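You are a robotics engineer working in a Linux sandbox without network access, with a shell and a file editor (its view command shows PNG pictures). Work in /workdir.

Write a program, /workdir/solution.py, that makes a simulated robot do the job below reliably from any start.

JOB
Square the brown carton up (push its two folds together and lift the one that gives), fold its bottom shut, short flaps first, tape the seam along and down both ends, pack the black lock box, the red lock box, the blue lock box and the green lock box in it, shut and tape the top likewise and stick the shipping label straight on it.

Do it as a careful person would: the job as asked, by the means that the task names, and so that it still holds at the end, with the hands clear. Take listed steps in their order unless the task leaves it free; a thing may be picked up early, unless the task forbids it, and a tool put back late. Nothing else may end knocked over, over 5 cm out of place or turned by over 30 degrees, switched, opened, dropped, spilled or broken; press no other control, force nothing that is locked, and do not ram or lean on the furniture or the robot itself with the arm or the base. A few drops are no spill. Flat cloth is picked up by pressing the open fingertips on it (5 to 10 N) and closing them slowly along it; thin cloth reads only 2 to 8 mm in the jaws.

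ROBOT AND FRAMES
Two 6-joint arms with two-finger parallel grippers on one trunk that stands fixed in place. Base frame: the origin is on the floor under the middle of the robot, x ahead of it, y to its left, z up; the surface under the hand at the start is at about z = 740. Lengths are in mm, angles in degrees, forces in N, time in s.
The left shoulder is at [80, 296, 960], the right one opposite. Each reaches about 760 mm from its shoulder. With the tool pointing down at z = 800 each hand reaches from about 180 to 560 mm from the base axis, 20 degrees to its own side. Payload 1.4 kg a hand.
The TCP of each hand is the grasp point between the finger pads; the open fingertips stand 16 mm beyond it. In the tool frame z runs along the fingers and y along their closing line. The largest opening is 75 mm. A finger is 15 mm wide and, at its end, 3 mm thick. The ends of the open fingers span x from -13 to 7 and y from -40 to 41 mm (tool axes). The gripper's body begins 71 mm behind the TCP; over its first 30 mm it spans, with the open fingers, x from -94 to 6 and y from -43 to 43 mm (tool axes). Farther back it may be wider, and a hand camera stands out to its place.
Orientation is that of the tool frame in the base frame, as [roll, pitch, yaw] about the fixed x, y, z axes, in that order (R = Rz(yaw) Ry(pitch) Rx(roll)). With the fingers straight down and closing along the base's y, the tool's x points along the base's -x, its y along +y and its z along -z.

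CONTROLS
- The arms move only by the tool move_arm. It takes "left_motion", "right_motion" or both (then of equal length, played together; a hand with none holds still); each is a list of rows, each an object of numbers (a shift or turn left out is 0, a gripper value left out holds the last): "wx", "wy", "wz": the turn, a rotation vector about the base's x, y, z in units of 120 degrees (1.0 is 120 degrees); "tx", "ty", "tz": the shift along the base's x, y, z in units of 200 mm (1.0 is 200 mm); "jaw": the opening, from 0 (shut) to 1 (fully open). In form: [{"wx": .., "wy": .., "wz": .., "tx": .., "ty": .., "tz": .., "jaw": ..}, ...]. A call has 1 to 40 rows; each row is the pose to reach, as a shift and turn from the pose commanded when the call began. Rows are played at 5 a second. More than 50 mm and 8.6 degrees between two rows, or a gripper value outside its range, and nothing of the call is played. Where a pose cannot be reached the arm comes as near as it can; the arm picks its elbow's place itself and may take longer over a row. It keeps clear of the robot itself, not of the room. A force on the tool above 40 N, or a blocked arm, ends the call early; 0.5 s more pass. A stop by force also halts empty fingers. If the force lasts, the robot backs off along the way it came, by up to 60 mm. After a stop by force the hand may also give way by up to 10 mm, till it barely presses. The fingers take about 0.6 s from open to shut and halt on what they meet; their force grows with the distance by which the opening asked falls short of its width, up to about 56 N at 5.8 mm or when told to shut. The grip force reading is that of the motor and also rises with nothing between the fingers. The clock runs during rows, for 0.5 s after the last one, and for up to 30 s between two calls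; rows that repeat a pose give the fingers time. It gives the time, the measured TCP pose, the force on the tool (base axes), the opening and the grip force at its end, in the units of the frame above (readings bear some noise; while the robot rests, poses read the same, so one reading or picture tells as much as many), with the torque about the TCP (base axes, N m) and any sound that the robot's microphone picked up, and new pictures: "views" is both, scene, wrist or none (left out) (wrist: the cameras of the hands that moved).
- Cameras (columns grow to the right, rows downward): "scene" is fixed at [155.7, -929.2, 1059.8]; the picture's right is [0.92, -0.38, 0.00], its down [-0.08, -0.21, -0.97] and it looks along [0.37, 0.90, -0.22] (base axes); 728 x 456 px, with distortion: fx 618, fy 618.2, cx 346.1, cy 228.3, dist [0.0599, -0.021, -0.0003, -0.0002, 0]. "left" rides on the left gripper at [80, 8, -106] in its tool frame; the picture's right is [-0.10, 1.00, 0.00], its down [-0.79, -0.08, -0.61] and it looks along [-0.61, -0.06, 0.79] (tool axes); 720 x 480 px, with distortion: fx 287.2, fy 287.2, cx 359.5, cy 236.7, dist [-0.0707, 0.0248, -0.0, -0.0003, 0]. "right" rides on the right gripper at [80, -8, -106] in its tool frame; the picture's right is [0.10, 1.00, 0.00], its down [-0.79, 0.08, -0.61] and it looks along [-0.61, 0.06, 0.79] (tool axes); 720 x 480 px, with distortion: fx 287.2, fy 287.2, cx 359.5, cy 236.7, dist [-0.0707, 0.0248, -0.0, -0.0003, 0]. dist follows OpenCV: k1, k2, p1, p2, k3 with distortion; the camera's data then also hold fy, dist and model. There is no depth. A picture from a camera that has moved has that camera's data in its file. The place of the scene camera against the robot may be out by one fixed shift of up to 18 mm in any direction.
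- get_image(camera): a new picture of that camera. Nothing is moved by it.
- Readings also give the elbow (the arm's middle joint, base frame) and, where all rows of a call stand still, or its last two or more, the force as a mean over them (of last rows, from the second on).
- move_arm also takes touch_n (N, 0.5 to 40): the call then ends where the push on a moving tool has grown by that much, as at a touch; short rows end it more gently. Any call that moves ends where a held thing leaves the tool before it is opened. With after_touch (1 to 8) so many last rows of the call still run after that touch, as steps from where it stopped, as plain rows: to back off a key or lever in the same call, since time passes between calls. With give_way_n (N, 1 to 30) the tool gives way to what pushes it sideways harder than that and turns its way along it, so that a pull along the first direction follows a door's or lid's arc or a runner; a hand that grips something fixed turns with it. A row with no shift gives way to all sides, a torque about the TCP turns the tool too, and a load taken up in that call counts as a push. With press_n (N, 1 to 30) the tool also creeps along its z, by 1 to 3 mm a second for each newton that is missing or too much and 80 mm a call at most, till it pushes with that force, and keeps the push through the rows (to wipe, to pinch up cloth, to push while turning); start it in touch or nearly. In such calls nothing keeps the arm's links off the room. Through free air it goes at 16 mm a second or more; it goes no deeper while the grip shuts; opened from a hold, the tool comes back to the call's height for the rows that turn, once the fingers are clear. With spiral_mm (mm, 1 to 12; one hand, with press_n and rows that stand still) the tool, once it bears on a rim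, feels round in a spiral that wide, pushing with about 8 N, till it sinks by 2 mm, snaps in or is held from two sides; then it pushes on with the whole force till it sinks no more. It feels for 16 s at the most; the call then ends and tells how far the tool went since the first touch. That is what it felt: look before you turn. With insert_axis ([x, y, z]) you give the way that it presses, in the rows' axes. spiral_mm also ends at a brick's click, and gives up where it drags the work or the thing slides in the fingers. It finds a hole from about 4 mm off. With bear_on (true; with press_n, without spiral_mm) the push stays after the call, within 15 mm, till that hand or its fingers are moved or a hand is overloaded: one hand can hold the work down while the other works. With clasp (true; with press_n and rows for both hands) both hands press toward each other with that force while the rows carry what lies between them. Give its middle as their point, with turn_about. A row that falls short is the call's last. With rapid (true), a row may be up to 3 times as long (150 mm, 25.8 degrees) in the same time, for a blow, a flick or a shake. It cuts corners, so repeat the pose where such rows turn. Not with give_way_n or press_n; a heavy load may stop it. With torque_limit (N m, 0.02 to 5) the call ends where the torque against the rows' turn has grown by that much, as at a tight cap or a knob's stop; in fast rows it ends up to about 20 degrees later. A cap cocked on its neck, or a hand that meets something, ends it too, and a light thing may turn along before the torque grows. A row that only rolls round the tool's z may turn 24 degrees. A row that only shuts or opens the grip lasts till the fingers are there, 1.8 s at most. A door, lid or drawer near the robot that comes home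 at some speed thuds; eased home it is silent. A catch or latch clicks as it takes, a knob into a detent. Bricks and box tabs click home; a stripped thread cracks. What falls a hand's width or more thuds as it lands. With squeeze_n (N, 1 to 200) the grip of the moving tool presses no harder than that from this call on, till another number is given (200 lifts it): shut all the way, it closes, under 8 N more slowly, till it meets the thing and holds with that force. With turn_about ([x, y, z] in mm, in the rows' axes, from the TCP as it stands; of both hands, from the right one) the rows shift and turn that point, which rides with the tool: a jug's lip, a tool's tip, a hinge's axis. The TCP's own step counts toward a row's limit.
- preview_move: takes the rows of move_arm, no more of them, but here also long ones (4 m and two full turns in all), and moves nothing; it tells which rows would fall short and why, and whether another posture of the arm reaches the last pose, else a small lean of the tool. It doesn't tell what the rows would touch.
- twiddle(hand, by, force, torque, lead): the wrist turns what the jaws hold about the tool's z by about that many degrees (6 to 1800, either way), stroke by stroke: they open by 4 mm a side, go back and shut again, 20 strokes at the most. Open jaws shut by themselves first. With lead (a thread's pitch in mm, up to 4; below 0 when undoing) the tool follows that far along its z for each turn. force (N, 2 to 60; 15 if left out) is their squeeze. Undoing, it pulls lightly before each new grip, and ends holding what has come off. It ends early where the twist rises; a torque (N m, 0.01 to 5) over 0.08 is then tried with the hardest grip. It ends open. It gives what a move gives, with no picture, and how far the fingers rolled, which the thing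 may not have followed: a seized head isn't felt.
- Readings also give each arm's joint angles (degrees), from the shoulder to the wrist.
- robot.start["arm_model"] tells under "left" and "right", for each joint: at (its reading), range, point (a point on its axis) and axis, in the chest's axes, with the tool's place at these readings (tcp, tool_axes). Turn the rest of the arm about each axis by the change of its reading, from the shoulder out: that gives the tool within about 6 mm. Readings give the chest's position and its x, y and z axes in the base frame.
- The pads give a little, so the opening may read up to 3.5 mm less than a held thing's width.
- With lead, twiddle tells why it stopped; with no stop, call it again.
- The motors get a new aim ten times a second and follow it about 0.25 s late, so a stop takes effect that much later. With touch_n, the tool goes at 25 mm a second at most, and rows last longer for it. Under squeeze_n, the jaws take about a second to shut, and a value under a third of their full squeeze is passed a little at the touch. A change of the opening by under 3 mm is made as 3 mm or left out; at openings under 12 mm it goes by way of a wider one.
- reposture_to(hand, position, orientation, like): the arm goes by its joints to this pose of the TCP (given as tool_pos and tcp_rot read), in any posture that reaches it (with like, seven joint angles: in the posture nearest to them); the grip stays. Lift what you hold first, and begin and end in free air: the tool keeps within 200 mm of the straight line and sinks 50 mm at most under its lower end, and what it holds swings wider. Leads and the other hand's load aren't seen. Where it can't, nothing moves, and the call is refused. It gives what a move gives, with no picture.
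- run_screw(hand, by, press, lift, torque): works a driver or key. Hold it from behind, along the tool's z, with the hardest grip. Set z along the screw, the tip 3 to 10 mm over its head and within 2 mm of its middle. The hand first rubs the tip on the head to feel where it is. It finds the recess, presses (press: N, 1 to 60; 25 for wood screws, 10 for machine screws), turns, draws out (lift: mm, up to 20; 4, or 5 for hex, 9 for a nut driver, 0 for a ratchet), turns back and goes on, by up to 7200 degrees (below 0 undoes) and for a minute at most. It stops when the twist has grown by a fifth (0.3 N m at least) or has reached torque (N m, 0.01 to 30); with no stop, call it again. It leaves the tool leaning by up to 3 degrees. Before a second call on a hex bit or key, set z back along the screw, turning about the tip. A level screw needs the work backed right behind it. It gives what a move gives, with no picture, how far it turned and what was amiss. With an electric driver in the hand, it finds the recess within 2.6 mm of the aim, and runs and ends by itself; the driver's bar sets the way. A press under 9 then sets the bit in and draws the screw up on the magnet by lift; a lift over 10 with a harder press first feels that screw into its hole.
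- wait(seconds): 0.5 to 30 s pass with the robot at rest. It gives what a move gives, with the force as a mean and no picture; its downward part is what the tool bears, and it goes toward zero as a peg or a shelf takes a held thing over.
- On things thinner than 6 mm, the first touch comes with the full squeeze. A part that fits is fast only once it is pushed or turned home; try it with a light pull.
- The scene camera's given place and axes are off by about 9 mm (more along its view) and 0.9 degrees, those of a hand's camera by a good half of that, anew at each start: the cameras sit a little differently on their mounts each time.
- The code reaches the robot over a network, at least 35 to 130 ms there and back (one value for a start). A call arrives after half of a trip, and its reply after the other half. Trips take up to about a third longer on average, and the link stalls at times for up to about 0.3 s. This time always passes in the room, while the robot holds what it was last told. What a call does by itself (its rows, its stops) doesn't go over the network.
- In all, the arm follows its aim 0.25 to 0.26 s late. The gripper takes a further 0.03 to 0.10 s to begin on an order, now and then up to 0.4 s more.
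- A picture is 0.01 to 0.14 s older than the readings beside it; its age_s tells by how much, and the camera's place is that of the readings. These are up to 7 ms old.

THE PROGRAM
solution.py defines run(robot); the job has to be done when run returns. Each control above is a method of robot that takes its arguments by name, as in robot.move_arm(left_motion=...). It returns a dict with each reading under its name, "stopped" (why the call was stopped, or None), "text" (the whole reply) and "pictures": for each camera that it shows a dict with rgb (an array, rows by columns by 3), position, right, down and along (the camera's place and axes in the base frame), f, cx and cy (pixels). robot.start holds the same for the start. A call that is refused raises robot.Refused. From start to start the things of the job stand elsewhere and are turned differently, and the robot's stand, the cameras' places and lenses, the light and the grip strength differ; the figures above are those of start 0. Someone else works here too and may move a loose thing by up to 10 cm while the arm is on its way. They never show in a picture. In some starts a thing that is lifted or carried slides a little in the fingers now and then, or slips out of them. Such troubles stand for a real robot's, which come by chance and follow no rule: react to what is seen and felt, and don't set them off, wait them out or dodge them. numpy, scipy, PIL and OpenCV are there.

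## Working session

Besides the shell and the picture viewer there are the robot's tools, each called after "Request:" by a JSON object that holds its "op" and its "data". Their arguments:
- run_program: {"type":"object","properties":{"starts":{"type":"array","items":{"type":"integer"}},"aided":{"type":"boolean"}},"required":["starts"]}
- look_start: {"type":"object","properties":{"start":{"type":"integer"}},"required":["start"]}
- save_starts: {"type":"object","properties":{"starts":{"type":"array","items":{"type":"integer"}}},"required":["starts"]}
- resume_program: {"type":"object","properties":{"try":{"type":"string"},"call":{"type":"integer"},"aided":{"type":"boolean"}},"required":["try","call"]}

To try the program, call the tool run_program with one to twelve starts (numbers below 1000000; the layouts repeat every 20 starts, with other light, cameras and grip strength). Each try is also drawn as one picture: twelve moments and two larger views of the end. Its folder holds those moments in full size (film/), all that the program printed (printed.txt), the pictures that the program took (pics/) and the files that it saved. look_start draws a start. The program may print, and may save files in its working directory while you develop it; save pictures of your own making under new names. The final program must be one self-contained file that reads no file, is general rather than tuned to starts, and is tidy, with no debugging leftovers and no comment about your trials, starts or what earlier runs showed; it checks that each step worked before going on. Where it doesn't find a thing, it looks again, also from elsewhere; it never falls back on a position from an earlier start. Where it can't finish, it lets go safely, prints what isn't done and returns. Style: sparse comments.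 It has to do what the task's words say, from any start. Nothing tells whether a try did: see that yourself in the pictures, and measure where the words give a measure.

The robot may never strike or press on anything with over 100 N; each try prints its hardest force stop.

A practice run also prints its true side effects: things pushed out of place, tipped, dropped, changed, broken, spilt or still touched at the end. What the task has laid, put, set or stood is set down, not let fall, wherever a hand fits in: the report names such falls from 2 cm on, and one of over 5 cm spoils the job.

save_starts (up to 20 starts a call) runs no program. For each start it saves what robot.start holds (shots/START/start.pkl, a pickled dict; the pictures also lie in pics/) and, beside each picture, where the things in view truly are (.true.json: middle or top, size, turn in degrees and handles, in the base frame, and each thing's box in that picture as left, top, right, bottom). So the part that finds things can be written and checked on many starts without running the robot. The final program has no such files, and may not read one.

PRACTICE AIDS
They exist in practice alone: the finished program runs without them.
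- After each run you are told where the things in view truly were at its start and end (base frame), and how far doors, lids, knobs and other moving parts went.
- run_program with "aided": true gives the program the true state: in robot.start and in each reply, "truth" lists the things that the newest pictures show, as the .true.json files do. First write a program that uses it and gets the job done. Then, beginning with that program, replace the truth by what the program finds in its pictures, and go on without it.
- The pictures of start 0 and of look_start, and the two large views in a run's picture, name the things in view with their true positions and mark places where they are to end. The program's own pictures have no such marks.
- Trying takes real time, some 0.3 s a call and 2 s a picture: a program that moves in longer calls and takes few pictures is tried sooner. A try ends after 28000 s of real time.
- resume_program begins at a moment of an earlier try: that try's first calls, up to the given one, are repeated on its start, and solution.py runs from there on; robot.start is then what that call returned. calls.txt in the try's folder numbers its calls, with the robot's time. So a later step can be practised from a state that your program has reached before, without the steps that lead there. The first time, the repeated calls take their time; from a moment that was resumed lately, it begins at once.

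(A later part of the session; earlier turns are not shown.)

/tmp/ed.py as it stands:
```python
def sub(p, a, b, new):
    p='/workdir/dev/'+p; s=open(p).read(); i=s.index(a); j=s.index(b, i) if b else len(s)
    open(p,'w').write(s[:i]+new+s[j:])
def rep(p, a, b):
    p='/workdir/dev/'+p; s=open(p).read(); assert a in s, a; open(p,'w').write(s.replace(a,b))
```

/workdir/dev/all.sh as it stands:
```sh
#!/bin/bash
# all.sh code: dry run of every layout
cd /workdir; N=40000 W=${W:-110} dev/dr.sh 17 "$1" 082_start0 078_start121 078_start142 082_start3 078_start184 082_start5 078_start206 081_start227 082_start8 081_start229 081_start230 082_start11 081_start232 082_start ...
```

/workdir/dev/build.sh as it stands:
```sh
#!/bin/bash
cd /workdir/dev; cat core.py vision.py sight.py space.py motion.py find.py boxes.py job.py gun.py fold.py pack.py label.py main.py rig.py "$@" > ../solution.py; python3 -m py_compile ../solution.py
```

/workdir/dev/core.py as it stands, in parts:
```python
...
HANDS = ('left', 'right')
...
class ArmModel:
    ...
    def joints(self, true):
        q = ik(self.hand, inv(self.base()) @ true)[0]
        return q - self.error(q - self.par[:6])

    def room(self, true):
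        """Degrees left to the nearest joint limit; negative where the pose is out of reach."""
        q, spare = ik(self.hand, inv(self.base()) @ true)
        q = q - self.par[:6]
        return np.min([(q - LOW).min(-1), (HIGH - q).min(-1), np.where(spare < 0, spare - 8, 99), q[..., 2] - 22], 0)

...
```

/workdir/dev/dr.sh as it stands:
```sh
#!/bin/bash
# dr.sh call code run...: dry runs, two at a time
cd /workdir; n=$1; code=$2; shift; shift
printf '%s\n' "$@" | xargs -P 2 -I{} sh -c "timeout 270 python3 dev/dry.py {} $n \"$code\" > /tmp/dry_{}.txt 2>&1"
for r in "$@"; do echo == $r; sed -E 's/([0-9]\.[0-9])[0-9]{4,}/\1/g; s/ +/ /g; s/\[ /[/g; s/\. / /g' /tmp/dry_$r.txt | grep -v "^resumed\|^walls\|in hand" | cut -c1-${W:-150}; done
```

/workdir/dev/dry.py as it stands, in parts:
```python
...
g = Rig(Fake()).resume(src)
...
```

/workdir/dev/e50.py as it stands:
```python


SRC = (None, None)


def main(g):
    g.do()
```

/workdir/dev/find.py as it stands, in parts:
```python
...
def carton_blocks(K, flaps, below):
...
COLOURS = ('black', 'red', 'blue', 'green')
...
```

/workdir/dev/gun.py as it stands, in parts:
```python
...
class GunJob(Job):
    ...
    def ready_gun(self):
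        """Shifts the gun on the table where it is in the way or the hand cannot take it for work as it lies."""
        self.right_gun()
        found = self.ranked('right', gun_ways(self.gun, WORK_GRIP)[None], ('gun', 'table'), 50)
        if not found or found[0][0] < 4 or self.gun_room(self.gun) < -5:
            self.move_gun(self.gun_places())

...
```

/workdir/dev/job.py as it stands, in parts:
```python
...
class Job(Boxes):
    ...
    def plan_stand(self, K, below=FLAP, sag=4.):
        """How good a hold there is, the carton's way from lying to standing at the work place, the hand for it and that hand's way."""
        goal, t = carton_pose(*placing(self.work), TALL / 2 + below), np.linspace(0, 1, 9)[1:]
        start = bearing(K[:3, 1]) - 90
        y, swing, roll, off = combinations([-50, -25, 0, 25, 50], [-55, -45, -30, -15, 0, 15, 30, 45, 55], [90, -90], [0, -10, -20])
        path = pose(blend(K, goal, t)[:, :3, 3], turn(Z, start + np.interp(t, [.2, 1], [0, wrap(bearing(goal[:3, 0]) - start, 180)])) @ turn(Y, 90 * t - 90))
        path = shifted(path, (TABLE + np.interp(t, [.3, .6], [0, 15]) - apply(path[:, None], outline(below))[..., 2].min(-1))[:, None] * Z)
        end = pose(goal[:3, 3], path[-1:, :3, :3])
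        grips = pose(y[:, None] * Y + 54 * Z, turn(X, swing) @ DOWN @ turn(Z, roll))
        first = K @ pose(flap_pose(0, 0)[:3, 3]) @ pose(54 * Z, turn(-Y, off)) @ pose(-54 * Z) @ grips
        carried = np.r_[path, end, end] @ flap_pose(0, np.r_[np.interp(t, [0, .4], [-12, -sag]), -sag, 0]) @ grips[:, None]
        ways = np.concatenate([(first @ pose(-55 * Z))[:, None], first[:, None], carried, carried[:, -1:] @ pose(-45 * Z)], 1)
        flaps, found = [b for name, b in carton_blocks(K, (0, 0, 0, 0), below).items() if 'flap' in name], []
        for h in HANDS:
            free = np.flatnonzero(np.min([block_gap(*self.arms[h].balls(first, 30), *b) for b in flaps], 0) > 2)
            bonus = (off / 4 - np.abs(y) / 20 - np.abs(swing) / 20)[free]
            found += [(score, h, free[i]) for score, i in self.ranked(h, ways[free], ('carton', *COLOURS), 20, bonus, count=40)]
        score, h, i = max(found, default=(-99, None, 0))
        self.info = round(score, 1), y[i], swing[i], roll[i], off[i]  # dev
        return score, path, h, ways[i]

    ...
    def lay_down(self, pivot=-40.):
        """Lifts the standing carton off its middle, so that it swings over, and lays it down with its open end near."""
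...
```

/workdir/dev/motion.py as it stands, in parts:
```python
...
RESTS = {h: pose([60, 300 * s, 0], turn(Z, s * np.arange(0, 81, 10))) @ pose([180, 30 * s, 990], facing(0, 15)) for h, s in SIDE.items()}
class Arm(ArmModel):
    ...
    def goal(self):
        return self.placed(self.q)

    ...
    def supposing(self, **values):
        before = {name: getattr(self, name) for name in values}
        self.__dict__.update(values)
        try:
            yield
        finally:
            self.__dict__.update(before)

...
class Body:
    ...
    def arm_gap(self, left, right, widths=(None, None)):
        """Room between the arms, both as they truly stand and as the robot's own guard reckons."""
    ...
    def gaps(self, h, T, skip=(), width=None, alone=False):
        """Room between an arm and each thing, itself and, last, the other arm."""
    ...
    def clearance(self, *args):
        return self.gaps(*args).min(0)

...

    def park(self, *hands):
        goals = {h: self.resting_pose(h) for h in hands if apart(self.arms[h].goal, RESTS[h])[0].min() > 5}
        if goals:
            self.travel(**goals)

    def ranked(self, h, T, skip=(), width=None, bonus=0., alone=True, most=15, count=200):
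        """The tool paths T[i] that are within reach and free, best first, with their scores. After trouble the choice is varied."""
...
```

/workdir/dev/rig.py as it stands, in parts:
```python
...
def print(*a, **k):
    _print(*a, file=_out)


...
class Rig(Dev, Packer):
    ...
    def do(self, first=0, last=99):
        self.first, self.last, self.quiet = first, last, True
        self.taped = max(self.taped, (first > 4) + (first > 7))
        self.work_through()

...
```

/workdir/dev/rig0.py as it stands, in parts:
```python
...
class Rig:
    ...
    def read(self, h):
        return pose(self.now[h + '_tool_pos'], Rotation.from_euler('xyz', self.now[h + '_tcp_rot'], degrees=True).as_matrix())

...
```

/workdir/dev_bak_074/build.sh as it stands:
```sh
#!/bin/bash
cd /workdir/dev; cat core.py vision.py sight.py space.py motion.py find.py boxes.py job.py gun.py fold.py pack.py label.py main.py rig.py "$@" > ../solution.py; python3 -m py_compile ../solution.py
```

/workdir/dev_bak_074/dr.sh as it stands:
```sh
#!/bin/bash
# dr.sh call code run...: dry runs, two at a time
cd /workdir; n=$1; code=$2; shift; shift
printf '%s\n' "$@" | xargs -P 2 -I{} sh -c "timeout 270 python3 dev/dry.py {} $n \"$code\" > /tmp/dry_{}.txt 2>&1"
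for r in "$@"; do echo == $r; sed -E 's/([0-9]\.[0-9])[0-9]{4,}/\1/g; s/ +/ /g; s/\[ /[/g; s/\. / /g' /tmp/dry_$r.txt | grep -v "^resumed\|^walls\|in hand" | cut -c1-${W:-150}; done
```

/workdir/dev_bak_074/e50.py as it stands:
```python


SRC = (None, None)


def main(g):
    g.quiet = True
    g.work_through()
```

```bash
cd /workdir/dev; grep -n "right_holds" *.py | grep -v "^e[0-9]"; cat boxes.py; cat dry.py
```

```text
boxes.py:71:        return B[[i for score, i in self.right_holds(colour, B @ grip, bonus + np.minimum(B[:, 1, 3], 0) / 25)[:120:2]]]
boxes.py:73:    def right_holds(self, colour, T, bonus, most=15):
pack.py:89:            found = self.right_holds(colour, self.boxes[colour] @ both, np.tile(score, 2), 10)


BOX_MASS, FLAT_PLACE = .2, np.array([465., -90, 0])
BOX_BALLS = np.array([[x, y, 18, 18] for x in (-30, 0, 30) for y in (-10, 10)] +
                     [[x, y, z, 5] for x in (-43, 0, 43) for y in (-23.5, 23.5) for z in (5, 31)])
BOX_TOUCHES = np.array([[*(heading(a) + s * heading(a + 90)) * BOX / 2 + 18 * Z, *heading(a)] for a in SIDES for s in (-.7, 0, .7)])


def box_grip(lean, offset, way_round=0, depth=17):
    """The tool in a box's frame, its fingers on the long sides."""
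    lean, offset, way_round, depth = np.broadcast_arrays(lean, offset, way_round, depth)
    return pose(R=turn(Z, way_round)) @ tip_at(np.stack([offset, 0 * offset, BOX[2] - depth], -1), turn(-Y, lean) @ axes(-Z, x=X))


LEAN, OFFSET, WAY_ROUND, ASKEW = combinations(np.arange(-60, 61, 10), [-20, 0, 20], [0, 180], np.arange(-24, 25, 8))
BOX_GRIPS = box_grip(LEAN, OFFSET, WAY_ROUND, 20)


def over(T):
    """Short ways down to these tool poses."""
    return np.stack([shifted(T @ pose(-35 * Z), 25 * Z), shifted(T, 24 * Z), T], -3)


def askew(side):
    return pose(18 * Z, turn(X, side)) @ pose(-18 * Z)


class Boxes(Seeing):
    """Finds room on the table and moves the lock boxes."""

    def room_for(self, F, lo, hi, skip):
        """How far a footprint at the places F stays from the other things."""
        P = apply(F[..., None, :, :], ring(rectangle(lo[0], hi[0], lo[1], hi[1], 12), 10))
        return np.min([block_gap(P, 0, *b) for name, b in self.blocks.items() if not name.startswith(('table', *skip))], 0)

    def besides(self, thing):
        return [b for name, b in self.blocks.items() if not name.startswith(('table', thing, *self.packed))]

    def box_gap(self, B, blocks):
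        P = apply(B[..., None, :, :], BOX_BALLS[:, :3])
        return np.min([block_gap(P, BOX_BALLS[:, 3], *b) for b in blocks], 0)

    def choose_work_place(self):
        """Where the carton is to stand, and what has to stay free for it."""
        x, y, yaw = combinations([410, 425, 440], np.arange(-165, -84, 10), [WORK_YAW])
        F = pose(np.c_[x, y, 0 * x + TABLE], turn(Z, yaw))
        skip = ('carton', 'platform', *COLOURS)
        room = np.minimum(self.room_for(F, [-90, -120], [155, 120], skip), 50) + np.minimum(self.room_for(F, [-30, -200], [30, 0], (*skip, 'gun')), 50)
        edge = self.on_table(apply(F[:, None], rectangle(-90, 90, -115, 115))).min(1)
        self.work = F[np.argmax(room + np.minimum(edge, 20) * 3 - np.hypot(x - 425, y + 135) / 3)]
        self.zone = block(self.work, [-95, -125, 0], [155, 125, 36])
        print('work', placing(self.work), room.max(), edge.max())  # dev
        self.make_room([self.zone], [block(place(FLAT_PLACE), [-190, -275, 0], [135, 125, 36])])

    def make_room(self, blocks, spare=()):
        for colour in sorted(set(COLOURS) - set(self.packed), key=lambda c: self.box_gap(self.boxes[c], blocks)):
            if self.box_gap(self.boxes[colour], blocks) < 5:
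                self.move_box(colour, self.free_places(colour, [*blocks, *spare]))

    def free_places(self, colour, avoid=(), grip=None):
        """Places for a box on the table, best first; with a grip, those at which the right hand can take it so."""
        x, y, yaw = combinations(np.arange(235, 690, 25), np.arange(-385, 400, 25), np.arange(0, 360 if grip is not None else 180, 20))
        B = pose(np.c_[x, y, 0 * x + TABLE], turn(Z, yaw))
        room = self.box_gap(B, [self.zone, *avoid, *self.besides(colour)])
        sides = self.box_gap(B[:, None] @ pose([[0, 30, 0], [0, -30, 0]]), self.besides(colour)).min(1)
        usable = (room > 18) & (sides > 0) & (self.on_table(B[:, :3, 3]) > 60)
        B, bonus = B[usable], np.minimum(room, 50)[usable] / 10
        if grip is None:
            handy = [np.abs(norm(B[:, :2, 3] - [60, 300 * SIDE[h]], axis=1) - 380) / 40 + np.abs(B[:, 1, 3] - 150) / 60 - bonus for h in HANDS]
            return B[np.transpose([np.argsort(cost)[:160:4] for cost in handy]).ravel()]
        return B[[i for score, i in self.right_holds(colour, B @ grip, bonus + np.minimum(B[:, 1, 3], 0) / 25)[:120:2]]]

    def right_holds(self, colour, T, bonus, most=15):
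        """Ranks tool poses at which the right hand is to take a box while the left arm stands aside."""
        free = np.flatnonzero(self.clearance('left', RESTS['left'][:4], (), None, True) > 15)
        with self.left.supposing(q=self.left.joints(RESTS['left'][free.max(initial=0)])):
            return self.ranked('right', over(T), (colour, 'table'), 75, bonus, False, most)

    def hold_box(self, h, grip):
        self.grip = grip
        self.arms[h].hold(grip, BOX_BALLS, 18 * Z, BOX_MASS)

    def take_box(self, h, colour, grip, side=0):
        """False where the box is no longer where it was, or is missed."""
        arm, above = self.arms[h], over(self.boxes[colour] @ askew(side) @ grip)[0]
        if not self.arrive({h: above}, lambda views: self.find_box(colour, views), jaw={h: 75}):
            return False
        B, share, length = BOX_TOP.carried([v for v in self.seen() if v.hand == h], self.boxes[colour], [8, 8, 5, .1, .1, 3], np.zeros((1, 6)))
        print('   close', (B - self.boxes[colour])[:3, 3], round(share, 2), round(length))  # dev
        way = over((B if share > .8 and length > 200 else self.boxes[colour]) @ askew(side) @ grip)
        if arm.room(way).min() < 1:
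            return False
        self.go(**{h: way[1:]}, speed=60, hold=1)
        if norm(arm.lag) < 12:
            self.stay(h, jaw={h: 0}, hold=4, squeeze_n=20)
        if not 51 < arm.width < 59 + abs(side) / 2.5:
            self.stay(h, jaw={h: 75}, hold=2)
            self.go(**{h: way[1::-1]}, speed=70)
            return False
        del self.blocks[colour]
        self.carrying = colour
        self.hold_box(h, grip)
        self.go(**{h: way[1::-1]}, speed=70, hold=1, views='wrist')
        self.check_box(h)
        return True

    def check_box(self, h):
        """Looks how the box sits in the fingers."""
        arm = self.arms[h]
        if arm.width < 45:
            raise Failed(f'the {self.carrying} box has left the fingers')
        B, slips = arm.now @ inv(self.grip), [[x, 0, z, 0, 0, 0] for x in (0, -8, 8) for z in (0, -6)]
        seen, share, length = BOX_TOP.carried(self.seen(False), B, [10, 1.5, 5, 1.5, 6, 1.5], slips)
        print('   in hand', self.carrying, (inv(B) @ seen)[:3, 3], rotvec((inv(B) @ seen)[:3, :3]), round(share, 2), round(length))  # dev
        if share > .8 and length > 100:
            along = B @ pose(apply(inv(B) @ seen, 36 * Z) * X)
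            self.hold_box(h, inv(along if near(along @ pose(36 * Z), seen @ pose(36 * Z), 5, 6) else seen) @ arm.now)
        self.show_box(h, self.carrying)  # dev

    def holds(self, h, colour, B, count=200):
        """The grips by which a hand can take a box that lies at B, best first."""
        ease = -np.abs(ASKEW) - np.abs(LEAN) / 15 - np.abs(OFFSET) / 10
        return self.ranked(h, over(B @ askew(ASKEW) @ BOX_GRIPS), (colour, 'table'), 75, ease, False, 8, count)

    def plan_move(self, colour, places):
        options = []
        for h in HANDS:
            found = self.holds(h, colour, self.boxes[colour])
            if not found or not len(places):
                continue
            score, i = np.array(found[:40]).T
            k, j = combinations(np.arange(len(i)), np.arange(2 * len(places)))
            i, goals = i.astype(int)[k], places[j // 2] @ pose(R=turn(Z, 180. * (j % 2)))
            options += [(s, h, BOX_GRIPS[i[n]], ASKEW[i[n]], goals[n])
                        for s, n in self.ranked(h, over(goals @ BOX_GRIPS[i]), (colour, 'table'), 70, score[k] - j / 24, False, count=20)[:1]]
        return max(options, key=lambda o: o[0], default=None)

    def plan_nudge(self, name, F, middle, balls, touches, lengths, worth, least):
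        """The push or pull with shut fingers, at one of the touches (point, way out), that leaves the thing at F at the place of most worth."""
        P, middle, points, options = apply(F, balls[:, :3]), apply(F, middle), apply(F, touches[:, :3]), []
        gyration, top = .66 * np.sqrt(((points - middle)[:, :2] ** 2).sum(1).mean()), (P[:, 2] + balls[:, 3]).max() - 6
        azimuth, tilt, roll = combinations(np.arange(-120, 121, 20), np.arange(-20, 61, 10), [0, 90, -90])
        R = facing(azimuth, tilt, 0, roll)
        for k, length in zip(*combinations(np.arange(len(points)), lengths)):
            out = heading(bearing(F[:3, :3] @ touches[k, 3:]))
            lever = np.cross(out, points[k] - middle)[2] / gyration
            slide = length / 4 / (1 + lever ** 2)
            step = pose(middle - slide * out, turn(Z, np.degrees(slide * lever / gyration))) @ pose(-middle)
            moves = np.array([np.linalg.matrix_power(step, n) for n in (0, 0, 1, 2, 3, 4, 4, 4)])
            moved = apply(moves[:, None], P)
            gaps = np.min([block_gap(moved, balls[:, 3], *b) for b in self.besides(name)], 0)
            value = worth(moves[-1] @ F) if gaps.min() > min(gaps[0], 5) - 1 and self.on_table(apply(moves[-1], middle)) > 60 else least
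            overhang = (top - points[k, 2]) * np.maximum(R[:, :, 2] @ out / -R[:, 2, 2], 0)
            tips = points[k] + (overhang[:, None] + [20, 20, 10, 10, 10, 10, 24, 24])[..., None] * out + np.outer([50, 0, 0, 0, 0, 0, 0, 50], Z)
            for h in HANDS if value > least else ():
                ways = tip_at(apply(moves, tips), R[:, None])
                i = np.flatnonzero(self.arms[h].room(ways[:, [0, 1, 6]]).min(1) > 2)
                i = i[ball_gap(*self.arms[h].balls(ways[i][:, [0, 1, 6]], 0), moved[[0, 1, 6]], balls[:, 3]).min(1) > 2]
                options += [(value + score, h, ways[i[j]], moves[-1] @ F)
                            for score, j in self.ranked(h, ways[i], (name,), 0, -(np.abs(tilt) / 10 + overhang / 5)[i], False, 8, 1)[:1]]
        print('nudge', name, placing(F), len(options), [(o[0], o[1], placing(o[3])) for o in sorted(options, key=lambda o: -o[0])[:1]])  # dev
        return max(options, key=lambda o: o[0])[1:] if options else None

    def nudge(self, plan, put, find):
        h, way, goal = plan
        if self.arrive({h: way[0]}, find, jaw={h: 0}):
            self.go(**{h: way[1]}, speed=60)
            self.go(**{h: way[2:6]}, speed=30, push={h: unit(way[5, :3, 3] - way[4, :3, 3])}, hold=1)
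            self.go(**{h: way[6:]}, speed=60, push={h: 0 * Z})
            put(goal)
            find()

    def nudge_box(self, colour):
        """Pushes a box that the fingers cannot take as it lies to where they can. False where no push does that."""
        worth = lambda B: max([score for h in HANDS for score, i in self.holds(h, colour, B, 1)], default=-99)
        plan = self.plan_nudge(colour, self.boxes[colour], 18 * Z, BOX_BALLS, BOX_TOUCHES, [25, 50], worth, -99)
        if plan:
            self.nudge(plan, partial(self.put_box, colour), partial(self.find_box, colour))
        return bool(plan)

    def move_box(self, colour, places):
        """Sets a box down at one of these places, the earlier the better. False where it cannot be done."""
        for attempt in range(5):
            self.park(*HANDS)
            plan = self.plan_move(colour, places)
            if plan is None:
                if not (len(places) and self.nudge_box(colour)):
                    break
                continue
            score, h, grip, side, goal = plan
            print('move', colour, h, score, side, placing(goal))  # dev
            if self.take_box(h, colour, grip, side):
                self.set_box(h, goal)
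                return True
        return False

    def set_box(self, h, goal):
        colour = self.carrying
        self.travel(**{h: over(goal @ self.grip)[0]}, views='wrist')
        self.check_box(h)
        way = over(goal @ self.grip)
        self.go(**{h: way[1:]}, speed=50, hold=1)
        self.put_box(colour, goal)
        self.release(h, 75)
        self.go(**{h: way[1::-1]}, speed=80, hold=1, views='wrist')
        self.find_box(colour, self.seen())
# dry run against a perfect robot and perfect sight: dry.py run call [experiment code]
import os, sys
os.makedirs('/tmp/dry%d' % os.getpid(), exist_ok=True); os.chdir('/tmp/dry%d' % os.getpid())
open('out.txt','w').close()
exec(open('/workdir/solution.py').read())
src, n0 = sys.argv[1], int(sys.argv[2])
class Fake:
    Refused = Exception
    def __init__(s):
        l = [l for l in pickle.load(open(f'/workdir/runs/{src}/log2.pkl','rb')) if l['n']==n0][0]; s.start = dict(l['reply']); s.r = dict(s.start)
    def move_arm(s, **a):
        r = dict(s.r); r.pop('pictures', None); r['truth'] = []
        for h in HANDS:
            if h+'_motion' in a:
                T = fk(h, g.arms[h].q)
                r[h+'_tool_pos'] = list(T[:3,3]); r[h+'_tcp_rot'] = list(Rotation.from_matrix(T[:3,:3]).as_euler('xyz', degrees=True))
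                n = len(a[h+'_motion']); j = a[h+'_motion'][-1].get('jaw')
                if j is not None: r[h+'_gripper_width'] = 75*j or {20: 55, 200: 22, 15: 22}.get(a.get('squeeze_n'), 3 * ('squeeze_n' in a))
        r['time'] = round(r['time']+n*.2+.6,1); r['stopped']=None; r['heard']='rip' if g.carrying=='gun' else None
        s.r = r
        return r
class V:
    T = pose(); hide = lambda *a: 0; hand = 'right'
Seeing.seen = lambda s, *a: [V()]
def _find(self, name, target, spot, views=(), hands=HANDS, far=330., wide=None):
    if not views: self.watch(target, hands, far)
    if name == 'carton':
        K = self.carton; return np.array([*K[:2, 3], bearing(K[:3, 1]) - 90, 0, *self.flaps.values()])
    if name == 'label' and self.carrying: return pose()
    if name == 'label' and self.labelled: return placing(self.label_place())
    if name == "tape gun": return self.gun
    if name == 'flat carton': return placing(self.flat), 1, 1000, 11
    return placing({'flat carton': self.flat, 'tape gun': self.gun, 'label': self.label}.get(name, self.boxes.get(name.split()[0])))
Seeing.find = _find
Shape.fit = lambda s, v, p: (np.array(p, float), 1, 1000 - abs(p[3]))
Shape.carried = lambda s, v, F, *a: (F, 1, 1000)
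Shape.fits = []
Rig.wall_angle = lambda s: 0
Shape.spot = lambda s, v, p, *a: p; View.hide = Rig.show_packed = Rig.show_label = Rig.state = Rig.against = Rig.show_box = Rig.show_gun = Rig.frame = Rig.survey = lambda *a: None
Rig.find_carton = Seeing.find_carton; Rig.inspect_carton = lambda s, *a: s.find_carton(); Shape.stays = lambda *a: True
g = Rig(Fake()).resume(src)
g.__dict__.setdefault('home', g.gun); g.__dict__.pop('seen', 0)
try: exec(sys.argv[3]) if len(sys.argv) > 3 else main(g)
except Failed as e: print('FAILED', e)
except Exception as e:
    import traceback; print(traceback.format_exc()[-900:])
_print(''.join(l for l in open('out.txt') if l[0] != '#')[-int(os.environ.get('N', 6000)):], 'end', g.reply['time'], round(time.process_time()), flush=True)
os._exit(0)
```

```bash
cd /workdir/dev; cat > /tmp/p1.py <<'E'
from ed import *
rep('boxes.py', """        free = np.flatnonzero(self.clearance('left', RESTS['left'][:4], (), None, True) > 15)
        with self.left.supposing(q=self.left.joints(RESTS['left'][free.max(initial=0)])):
""", """        with self.left.supposing(q=self.left.joints(self.aside('left'))):
""")
rep('motion.py', """    def park(self, *hands):""", """    def aside(self, h):
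        """A resting pose that leaves the other arm much room."""
        return RESTS[h][np.flatnonzero(self.clearance(h, RESTS[h][:4], (), None, True) > 15).max(initial=0)]

    def park(self, *hands):""")
rep('job.py', """        flaps, found = [b for name, b in carton_blocks(K, (0, 0, 0, 0), below).items() if 'flap' in name], []
""", """        flaps = [b for name, b in carton_blocks(K, (0, 0, 0, 0), below).items() if 'flap' in name]
        rests, found = {h: self.aside(h)[None] for h in HANDS}, []
""")
rep('job.py', """            found += [(score, h, free[i]) for score, i in self.ranked(h, ways[free], ('carton', *COLOURS), 20, bonus, count=40)]
""", """            found += [(score, h, free[i]) for score, i in self.ranked(h, ways[free], ('carton', *COLOURS), 20, bonus, count=80)
                      if self.arm_gap(**{**rests, h: ways[free[i]]}, widths=(36, 36)).min() > -2]
""")
E
PYTHONPATH=. python3 /tmp/p1.py; ./build.sh e50.py; cd ..; time N=40000 W=130 dev/dr.sh 17 "g.do(1,6)" 082_start11 082_start13 | grep -E "^==|Trouble|stand|square|lay|end|drag"
```

```text
== 082_start11
square [377.1 -213.7 -53.3] [(15.575, 32)] [] -999
square [454.3 -25.5 -13.3] [(15.575, 28)] [(15.0, 136)] 49.575
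square [442.3 -25.5 -13.3] [(15.575, 12)] [(15.0, 136)] 49.575
square [454.3 -25.5 -13.3] [(15.575, 28)] [(15.0, 136)] 49.575
square [454.3 -25.5 -13.3] [(15.575, 28)] [(15.0, 136)] 49.575
square [454.3 -25.5 -13.3] [(15.575, 28)] [(15.0, 136)] 49.575
drag [377.1 -213.7 -53.3] [454.3 -25.5 -13.3] right 15.0 80 0 0 -75
square [454.3 -25.5 -13.3] [(15.575, 28)] [(15.0, 136)] 49.575
STEP 3 standing it on end 86 271.2 11
stand left (-1.0, 25, -30, 90, -20)
lay 65.75 [(0, 58, 45), (-45, 58, 45)] [(24.0, 867), (21.75, 291)]
stand left (8.4, 0, -30, 90, -20)
Trouble with turning it over: no free way for the left hand to [324 -149 911.]
stand left (7.8, 0, -30, 90, -20)
Trouble with turning it over: no free way for the left hand to [324 -149 911.]
stand left (7.8, 0, -30, 90, -20)
Trouble with turning it over: no free way for the left hand to [324 -149 911.]
lay 62.9 [(0, 37, 255), (-45, 51, 45)] [(23.7, 809), (19.1, 267)]
stand left (5.4, 25, -45, 90, -20)
 end 576.8 31
== 082_start13
square [471.4 -134 -12.8] [(15.575, 33)] [(14.1, 161)] 47.9
STEP 3 standing it on end 56 209.1 6
stand left (7.8, 0, -45, 90, -20)
lay 65.75 [(0, 58, 45), (-45, 58, 180)] [(24.0, 867), (21.75, 300)]
stand left (7.2, -25, -30, 90, -20)
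Trouble with turning it over: no free way for the left hand to [324 -161 911.]
stand left (5.8, 0, -30, 90, -20)
 end 482.9 23  File "/tmp/p1.py", line 6
    rep('motion.py', """    def park(self, *hands):""", """    def aside(self, h):
                                                        ^^^^^^^^^^^^^^^^^^^^^^^^^^
SyntaxError: invalid syntax. Perhaps you forgot a comma?

real	0m32.151s
user	0m53.286s
sys	0m0.877s
```

```bash
cd /workdir/dev; python3 - <<'E'
s=open('/tmp/p1.py').read()
s=s.replace('''        """A resting pose that leaves the other arm much room."""''', '''        \\"\\"\\"A resting pose that leaves the other arm much room.\\"\\"\\"''')
open('/tmp/p1.py','w').write(s)
E
PYTHONPATH=. python3 /tmp/p1.py; ./build.sh e50.py; cd ..; time N=40000 W=130 dev/dr.sh 17 "g.do(1,6)" 082_start11 082_start13 | grep -E "^==|Trouble|stand|lay|end|drag|FAIL|Error"
```

```text
== 082_start11
drag [377.1 -213.7 -53.3] [454.3 -25.5 -13.3] right 15.0 80 0 0 -75
STEP 3 standing it on end 86 271.2 11
stand left (-1.0, 25, -30, 90, -20)
lay 65.75 [(0, 58, 45), (-45, 58, 45)] [(24.0, 867), (21.75, 291)]
stand left (7.8, 0, -45, 90, -20)
 end 513.4 26
== 082_start13
STEP 3 standing it on end 56 209.1 6
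stand left (7.8, 0, -45, 90, -20)
lay 65.75 [(0, 58, 45), (-45, 58, 180)] [(24.0, 867), (21.75, 300)]
stand left (7.2, -25, -30, 90, -20)
Trouble with turning it over: no free way for the left hand to [324 -161 911.]
stand left (5.7, -25, -30, 90, -20)
 end 484.3 22
real	0m26.792s
user	0m47.884s
sys	0m0.745s
```

```bash
cd /workdir; cat > /tmp/x13.py <<'E'
g.do(1,5)
g.ready_gun(); g.lay_down()
score, path, h, way = g.plan_stand(g.carton, g.below)
print('XX', h, score, g.info)
g.park('right')
print('XX gaps', dict(zip(list(g.blocks)+['self','other'], g.gaps(h, way[0], (), 36).round())))
for k in range(9): print('XX', k, g.arm_gap(way[:1], RESTS['right'][k][None]).round(1), g.arm_gap(way[:1], RESTS['right'][k][None], (36,36)).round(1), g.clearance('right', RESTS['right'][k]).round(), g.clearance('right', RESTS['right'][k], (), None, True).round())
with g.left.supposing(q=g.left.joints(way[0])): print('XX', g.clearance('right', RESTS['right']).round())
print('XX', g.right.goal[:3,3], g.right.width, g.left.width)
E
N=40000 W=400 dev/dr.sh 17 "exec(open('/tmp/x13.py').read())" 082_start13 | grep -E "XX|FAIL|Error"
```

```text
XX left 7.25 (7.2, -25, -30, 90, -20)
XX gaps {'table': 145.0, 'platform': 25.0, 'trunk': 60.0, 'left foot': 248.0, 'right foot': 28.0, 'wall': 424.0, 'feeder': 347.0, 'label': 339.0, 'green': 341.0, 'red': 211.0, 'black': 374.0, 'leaflet': 337.0, 'blue': 382.0, 'carton inside': 82.0, 'carton wall 0': 81.0, 'carton flap 000': 16.0, 'carton wall 90': 139.0, 'carton flap 090': 72.0, 'carton wall 180': 169.0, 'carton flap 180': 143.0, 'c
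XX 0 [-17.6] [-20.8] 47.0 47.0
XX 1 [-0.9] [-5.1] 47.0 47.0
XX 2 [7.7] [7.7] 44.0 44.0
XX 3 [7.3] [7.3] 40.0 40.0
XX 4 [6.7] [6.7] 37.0 37.0
XX 5 [5.9] [5.9] 34.0 34.0
XX 6 [5.] [5.] 33.0 33.0
XX 7 [3.8] [3.8] 33.0 33.0
XX 8 [2.5] [2.5] 35.0 35.0
XX [-20 -4 4 3 2 0 -1 -3 -4.]
XX [240 -330 990.] 22 22
```

```bash
cd /workdir; python3 - <<'E'
s=open('dev/dry.py').read()
s=s.replace("""3 * ('squeeze_n' in a))
""","""3 * ('squeeze_n' in a))
                if j == 0 and a.get('squeeze_n') == 200 and n > 8: r[h+'_gripper_width'] = 0
""")
open('dev/dry.py','w').write(s)
E
(timeout 570 dev/all.sh "g.do(1,6)" > /tmp/all.txt 2>&1); grep -E "^==|Trouble|^stand|FAIL|Error|Not done" /tmp/all.txt | paste -sd' ' | sed 's/== /\n/g' | cut -c1-220
```

```text
082_start0 stand left (4.1, 0, -45, 90, -20) stand left (7.8, 0, -45, 90, -20) 
078_start121 stand left (7.8, 0, -45, 90, -20) stand left (8.5, 0, -30, 90, -20) 
078_start142 stand left (7.8, 0, -45, 90, -20) stand left (7.8, 0, -45, 90, -20) 
082_start3 stand left (3.0, 0, -45, 90, -20) stand left (7.8, 0, -45, 90, -20) 
078_start184 stand left (6.7, 25, -30, 90, -20) stand left (7.8, 0, -45, 90, -20) 
082_start5 stand left (6.4, 0, -45, 90, -20) stand left (7.8, 0, -45, 90, -20) 
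078_start206 stand left (7.4, 0, -45, 90, -20) stand left (7.8, 0, -45, 90, -20) 
081_start227 stand left (7.8, 0, -45, 90, -20) stand left (7.8, 0, -45, 90, -20) 
082_start8 stand left (7.7, 0, -45, 90, -20) stand left (7.8, 0, -45, 90, -20) 
081_start229 stand left (7.2, 0, -45, 90, -20) stand left (7.8, 0, -45, 90, -20) 
081_start230 stand left (7.8, 0, -45, 90, -20) stand left (7.8, 0, -45, 90, -20) 
082_start11 stand left (-1.0, 25, -30, 90, -20) stand left (7.8, 0, -45, 90, -20) 
081_start232 stand left (6.0, 50, -30, 90, -20) stand left (7.8, 0, -45, 90, -20) 
082_start13 stand left (7.8, 0, -45, 90, -20) stand left (7.2, -25, -30, 90, -20) 
082_start14 stand left (7.8, 0, -45, 90, -20) stand left (7.8, 0, -45, 90, -20) 
081_start235 stand left (7.8, 0, -45, 90, -20) stand left (7.8, 0, -45, 90, -20) 
081_start236 stand left (7.8, 0, -45, 90, -20) stand left (7.8, 0, -45, 90, -20) 
081_start237 stand left (7.8, 0, -45, 90, -20) stand left (7.8, 0, -45, 90, -20) 
082_start19 stand left (7.8, 0, -45, 90, -20) stand left (7.8, 0, -45, 90, -20)
```

```bash
cd /workdir; mkdir -p dev/bak092; cp dev/{core,vision,sight,space,motion,find,boxes,job,gun,fold,pack,label,main,rig}.py dev/bak092/; dev/build.sh e50.py; cat dev/e50.py; cat dev/s.sh
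```

```text
SRC = (None, None)


def main(g):
    g.do()
#!/bin/bash
# s.sh run starts...: compact logs
cd /workdir; r=$1; shift
for s in "$@"; do echo "== $s"; sed -E 's/^(#[0-9]+) t=.* (heard: .*|stopped: .{0,70}).*$/\1 \2/; s/bb=90 fb=90 lb=90 rb=90//; s/([0-9]\.[0-9][0-9])[0-9]{3,}/\1/g; s/\. / /g; s/\.\]/]/g; s/ +/ /g; s/\[ /[/g; s/ \]/]/g; s/ lock box//; s/brown carton/flat/; s/blue tape gun/gun/' runs/${r}_start$s/out.txt | grep -v "^resumed" | grep -E "${G:-.}" | cut -c1-${W:-170} | tail -n ${T:-200}; tail -n 3 runs/${r}_start$s/printed.txt | cut -c1-200; done
```

Request:
{"op": "run_program", "data": {"starts": [280,284,288,291,293,299,283,281,282,286,292,294], "aided": true}}

```text
start 280: the program ran to its end; ended at 1026 s after 467 calls; force stops 0; side effects: none; picture: runs/093_start280/film.png
truly, at the start (base frame, mm): brown carton middle [415.0, -91.0, 742.0], turned -110.0 degrees; black lock box middle [336.0, 121.0, 758.0], turned -149.0 degrees; brown carton inside top [378.0, -78.0, 818.0], turned -110.0 degrees; red lock box middle [314.0, 288.0, 758.0], turned 158.0 degrees; blue lock box middle [522.0, 112.0, 758.0], turned 165.0 degrees; green lock box middle [478.0, 234.0, 758.0], turned -9.0 degrees; shipping label middle [679.0, 115.0, 815.0], turned -83.0 degrees; brown carton left bottom flap middle [352.0, -31.0, 748.0], turned to 0.0 degrees (shut 90.0, open 0.0); brown carton front bottom flap middle [336.0, -63.0, 742.0], turned to 0.0 degrees (shut 90.0, open 0.0); brown carton left wall middle [427.0, -58.0, 748.0], turned to 2.0 degrees (shut 90.0, open 0.0); brown carton back bottom flap middle [286.0, -204.0, 751.0], turned to 0.0 degrees (shut 90.0, open 0.0); brown carton back wall middle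 [365.0, -232.0, 751.0], turned to 178.0 degrees (shut 90.0, open 0.0); brown carton right bottom flap middle [278.0, -239.0, 744.0], turned to -0.0 degrees (shut 90.0, open 0.0); brown carton left top flap middle [502.0, -85.0, 748.0], turned to 0.0 degrees (shut 90.0, open 0.0); brown carton front top flap middle [494.0, -120.0, 742.0], turned to 0.0 degrees (shut 90.0, open 0.0); brown carton right wall middle [353.0, -266.0, 744.0], turned to 2.0 degrees (shut 90.0, open 0.0)
truly, at the end (base frame, mm): brown carton middle [473.0, -94.0, 787.0], turned -52.0 degrees; shipping label middle [392.0, -166.0, 835.0], turned -142.0 degrees; brown carton back top flap middle [382.0, -165.0, 833.0], turned to 90.2 degrees (shut 90.0, open 0.0); brown carton back wall middle [352.0, -189.0, 787.0], turned to 90.2 degrees (shut 90.0, open 0.0); brown carton right top flap middle [458.0, -199.0, 829.0], turned to 89.9 degrees (shut 90.0, open 0.0); brown carton left top flap middle [367.0, -83.0, 829.0], turned to 89.9 degrees (shut 90.0, open 0.0); brown carton back bottom flap middle [382.0, -165.0, 742.0], turned to 90.0 degrees (shut 90.0, open 0.0); brown carton right wall middle [482.0, -229.0, 787.0], turned to 89.8 degrees (shut 90.0, open 0.0); brown carton front top flap middle [443.0, -117.0, 833.0], turned to 90.2 degrees (shut 90.0, open 0.0); blue tape gun middle [455.0, -415.0, 769.0], turned 13.0 degrees; brown carton left wall middle [344.0, -53.0, 787.0], turned to 89.8 degrees (shut 90.0, open 0.0)
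truly, parts that move: brown carton left bottom flap turns from 90 (shut) to 0 (open) degrees: 0 at the start, 0 to 121.7 on the way, 89.7 at the end; brown carton front bottom flap turns from 90 (shut) to 0 (open) degrees: 0 at the start, -1.6 to 90.3 on the way, 90 at the end; brown carton left wall turns from 90 (shut) to 0 (open) degrees: 2 at the start, 2 to 91.9 on the way, 89.8 at the end; brown carton back bottom flap turns from 90 (shut) to 0 (open) degrees: 0 at the start, -13.5 to 90.3 on the way, 90 at the end; brown carton back wall turns from 90 (shut) to 0 (open) degrees: 178 at the start, 45 to 178 on the way, 90.2 at the end; brown carton right bottom flap turns from 90 (shut) to 0 (open) degrees: -0 at the start, -0 to 123.3 on the way, 89.7 at the end; brown carton left top flap turns from 90 (shut) to 0 (open) degrees: 0 at the start, 0 to 117.1 on the way, 89.9 at the end; brown carton front top flap turns from 90 (shut) to 0 (open) degrees: 0 at the start, -15.8 to 90.3 on the way, 90.2 at the end

start 284: the program ran to its end; ended at 1020 s after 455 calls; force stops 0; side effects: none; picture: runs/093_start284/film.png
truly, at the start (base frame, mm): brown carton middle [309.0, -85.0, 742.0], turned -95.0 degrees; black lock box middle [288.0, 162.0, 758.0], turned 129.0 degrees; brown carton inside top [269.0, -81.0, 818.0], turned -95.0 degrees; red lock box middle [255.0, 291.0, 758.0], turned -107.0 degrees; blue lock box middle [433.0, 168.0, 758.0], turned 39.0 degrees; green lock box middle [371.0, 320.0, 758.0], turned -83.0 degrees; shipping label middle [622.0, 162.0, 815.0], turned -58.0 degrees; brown carton left bottom flap middle [232.0, -42.0, 748.0], turned to 0.0 degrees (shut 90.0, open 0.0); brown carton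 left wall middle [312.0, -50.0, 748.0], turned to 2.0 degrees (shut 90.0, open 0.0); brown carton front bottom flap middle [225.0, -77.0, 742.0], turned to 0.0 degrees (shut 90.0, open 0.0); brown carton left top flap middle [391.0, -57.0, 748.0], turned to 0.0 degrees (shut 90.0, open 0.0); brown carton front top flap middle [392.0, -93.0, 742.0], turned to 0.0 degrees (shut 90.0, open 0.0); brown carton back bottom flap middle [211.0, -226.0, 751.0], turned to 0.0 degrees (shut 90.0, open 0.0); brown carton back wall middle [294.0, -234.0, 751.0], turned to 178.0 degrees (shut 90.0, open 0.0); brown carton back top flap middle [378.0, -242.0, 751.0], turned to 0.0 degrees (shut 90.0, open 0.0); brown carton right bottom flap middle [212.0, -262.0, 744.0], turned to -0.0 degrees (shut 90.0, open 0.0)
truly, at the end (base frame, mm): brown carton middle [464.0, -97.0, 787.0], turned -52.0 degrees; shipping label middle [385.0, -168.0, 835.0], turned -141.0 degrees; brown carton back top flap middle [374.0, -169.0, 833.0], turned to 90.2 degrees (shut 90.0, open 0.0); brown carton back wall middle [344.0, -193.0, 787.0], turned to 90.4 degrees (shut 90.0, open 0.0); blue tape gun middle [388.0, -431.0, 769.0], turned 9.0 degrees; brown carton right top flap middle [449.0, -203.0, 829.0], turned to 89.9 degrees (shut 90.0, open 0.0); brown carton left top flap middle [358.0, -87.0, 829.0], turned to 89.9 degrees (shut 90.0, open 0.0); brown carton back bottom flap middle [374.0, -169.0, 742.0], turned to 90.0 degrees (shut 90.0, open 0.0); brown carton right wall middle [473.0, -233.0, 787.0], turned to 89.6 degrees (shut 90.0, open 0.0); brown carton front top flap middle [434.0, -121.0, 833.0], turned to 90.2 degrees (shut 90.0, open 0.0); brown carton left wall middle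 [334.0, -57.0, 787.0], turned to 89.6 degrees (shut 90.0, open 0.0)
truly, parts that move: brown carton left bottom flap turns from 90 (shut) to 0 (open) degrees: 0 at the start, 0 to 122.8 on the way, 89.7 at the end; brown carton left wall turns from 90 (shut) to 0 (open) degrees: 2 at the start, 2 to 91.9 on the way, 89.6 at the end; brown carton front bottom flap turns from 90 (shut) to 0 (open) degrees: 0 at the start, 0 to 90.3 on the way, 90 at the end; brown carton left top flap turns from 90 (shut) to 0 (open) degrees: 0 at the start, 0 to 120.8 on the way, 89.9 at the end; brown carton front top flap turns from 90 (shut) to 0 (open) degrees: 0 at the start, -14.7 to 90.3 on the way, 90.2 at the end; brown carton back bottom flap turns from 90 (shut) to 0 (open) degrees: 0 at the start, -14.9 to 90.3 on the way, 90 at the end; brown carton back wall turns from 90 (shut) to 0 (open) degrees: 178 at the start, 45 to 178 on the way, 90.4 at the end; brown carton back top flap turns from 90 (shut) to 0 (open) degrees: 0 at the start, -0.8 to 90.3 on the way, 90.2 at the end

start 288: the program ran to its end; ended at 1343 s after 608 calls; force stops 0; side effects: none; picture: runs/093_start288/film.png
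truly, at the start (base frame, mm): brown carton middle [354.0, -147.0, 742.0], turned -62.0 degrees; black lock box middle [311.0, 46.0, 758.0], turned -171.0 degrees; brown carton inside top [319.0, -166.0, 818.0], turned -62.0 degrees; red lock box middle [310.0, 198.0, 758.0], turned 73.0 degrees; blue lock box middle [492.0, 44.0, 758.0], turned -3.0 degrees; green lock box middle [535.0, 201.0, 758.0], turned 133.0 degrees; shipping label middle [624.0, 54.0, 815.0], turned -89.0 degrees; brown carton left wall middle [337.0, -116.0, 748.0], turned to 2.0 degrees (shut 90.0, open 0.0); brown carton left bottom flap middle [267.0, -154.0, 748.0], turned to 0.0 degrees (shut 90.0, open 0.0); brown carton front bottom flap middle [280.0, -187.0, 742.0], turned to 0.0 degrees (shut 90.0, open 0.0); brown carton left top flap middle [407.0, -78.0, 748.0], turned to 0.0 degrees (shut 90.0, open 0.0); brown carton front top flap middle [428.0, -107.0, 742.0], turned to 0.0 degrees (shut 90.0, open 0.0); brown carton back wall middle [425.0, -279.0, 751.0], turned to 178.0 degrees (shut 90.0, open 0.0); brown carton back bottom flap middle [351.0, -319.0, 751.0], turned to 0.0 degrees (shut 90.0, open 0.0); brown carton back top flap middle [499.0, -239.0, 751.0], turned to 0.0 degrees (shut 90.0, open 0.0); brown carton right wall middle [442.0, -310.0, 744.0], turned to 2.0 degrees (shut 90.0, open 0.0)
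truly, at the end (base frame, mm): brown carton middle [465.0, -88.0, 787.0], turned -52.0 degrees; shipping label middle [385.0, -161.0, 835.0], turned -142.0 degrees; brown carton back top flap middle [374.0, -160.0, 833.0], turned to 90.2 degrees (shut 90.0, open 0.0); brown carton back wall middle [344.0, -183.0, 787.0], turned to 90.5 degrees (shut 90.0, open 0.0); brown carton right top flap middle [450.0, -194.0, 829.0], turned to 89.9 degrees (shut 90.0, open 0.0); brown carton left top flap middle [359.0, -77.0, 829.0], turned to 89.9 degrees (shut 90.0, open 0.0); brown carton right wall middle [473.0, -224.0, 787.0], turned to 89.5 degrees (shut 90.0, open 0.0); brown carton back bottom flap middle [374.0, -160.0, 742.0], turned to 90.0 degrees (shut 90.0, open 0.0); brown carton front top flap middle [435.0, -111.0, 833.0], turned to 90.2 degrees (shut 90.0, open 0.0); brown carton left wall middle [336.0, -48.0, 787.0], turned to 89.5 degrees (shut 90.0, open 0.0); blue tape gun middle [441.0, -549.0, 769.0], turned 4.0 degrees
truly, parts that move: brown carton left wall turns from 90 (shut) to 0 (open) degrees: 2 at the start, 2 to 135 on the way, 89.5 at the end; brown carton left bottom flap turns from 90 (shut) to 0 (open) degrees: 0 at the start, 0 to 119.7 on the way, 89.7 at the end; brown carton front bottom flap turns from 90 (shut) to 0 (open) degrees: 0 at the start, -0.1 to 90.3 on the way, 90 at the end; brown carton left top flap turns from 90 (shut) to 0 (open) degrees: 0 at the start, 0 to 119.4 on the way, 89.9 at the end; brown carton front top flap turns from 90 (shut) to 0 (open) degrees: 0 at the start, -16 to 90.3 on the way, 90.2 at the end; brown carton back wall turns from 90 (shut) to 0 (open) degrees: 178 at the start, 45 to 178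 on the way, 90.5 at the end; brown carton back bottom flap turns from 90 (shut) to 0 (open) degrees: 0 at the start, -14.4 to 90.3 on the way, 90 at the end; brown carton back top flap turns from 90 (shut) to 0 (open) degrees: 0 at the start, -0.8 to 90.4 on the way, 90.2 at the end

start 291: the program ran to its end; ended at 1170 s after 494 calls; force stops 0; side effects: none; picture: runs/093_start291/film.png
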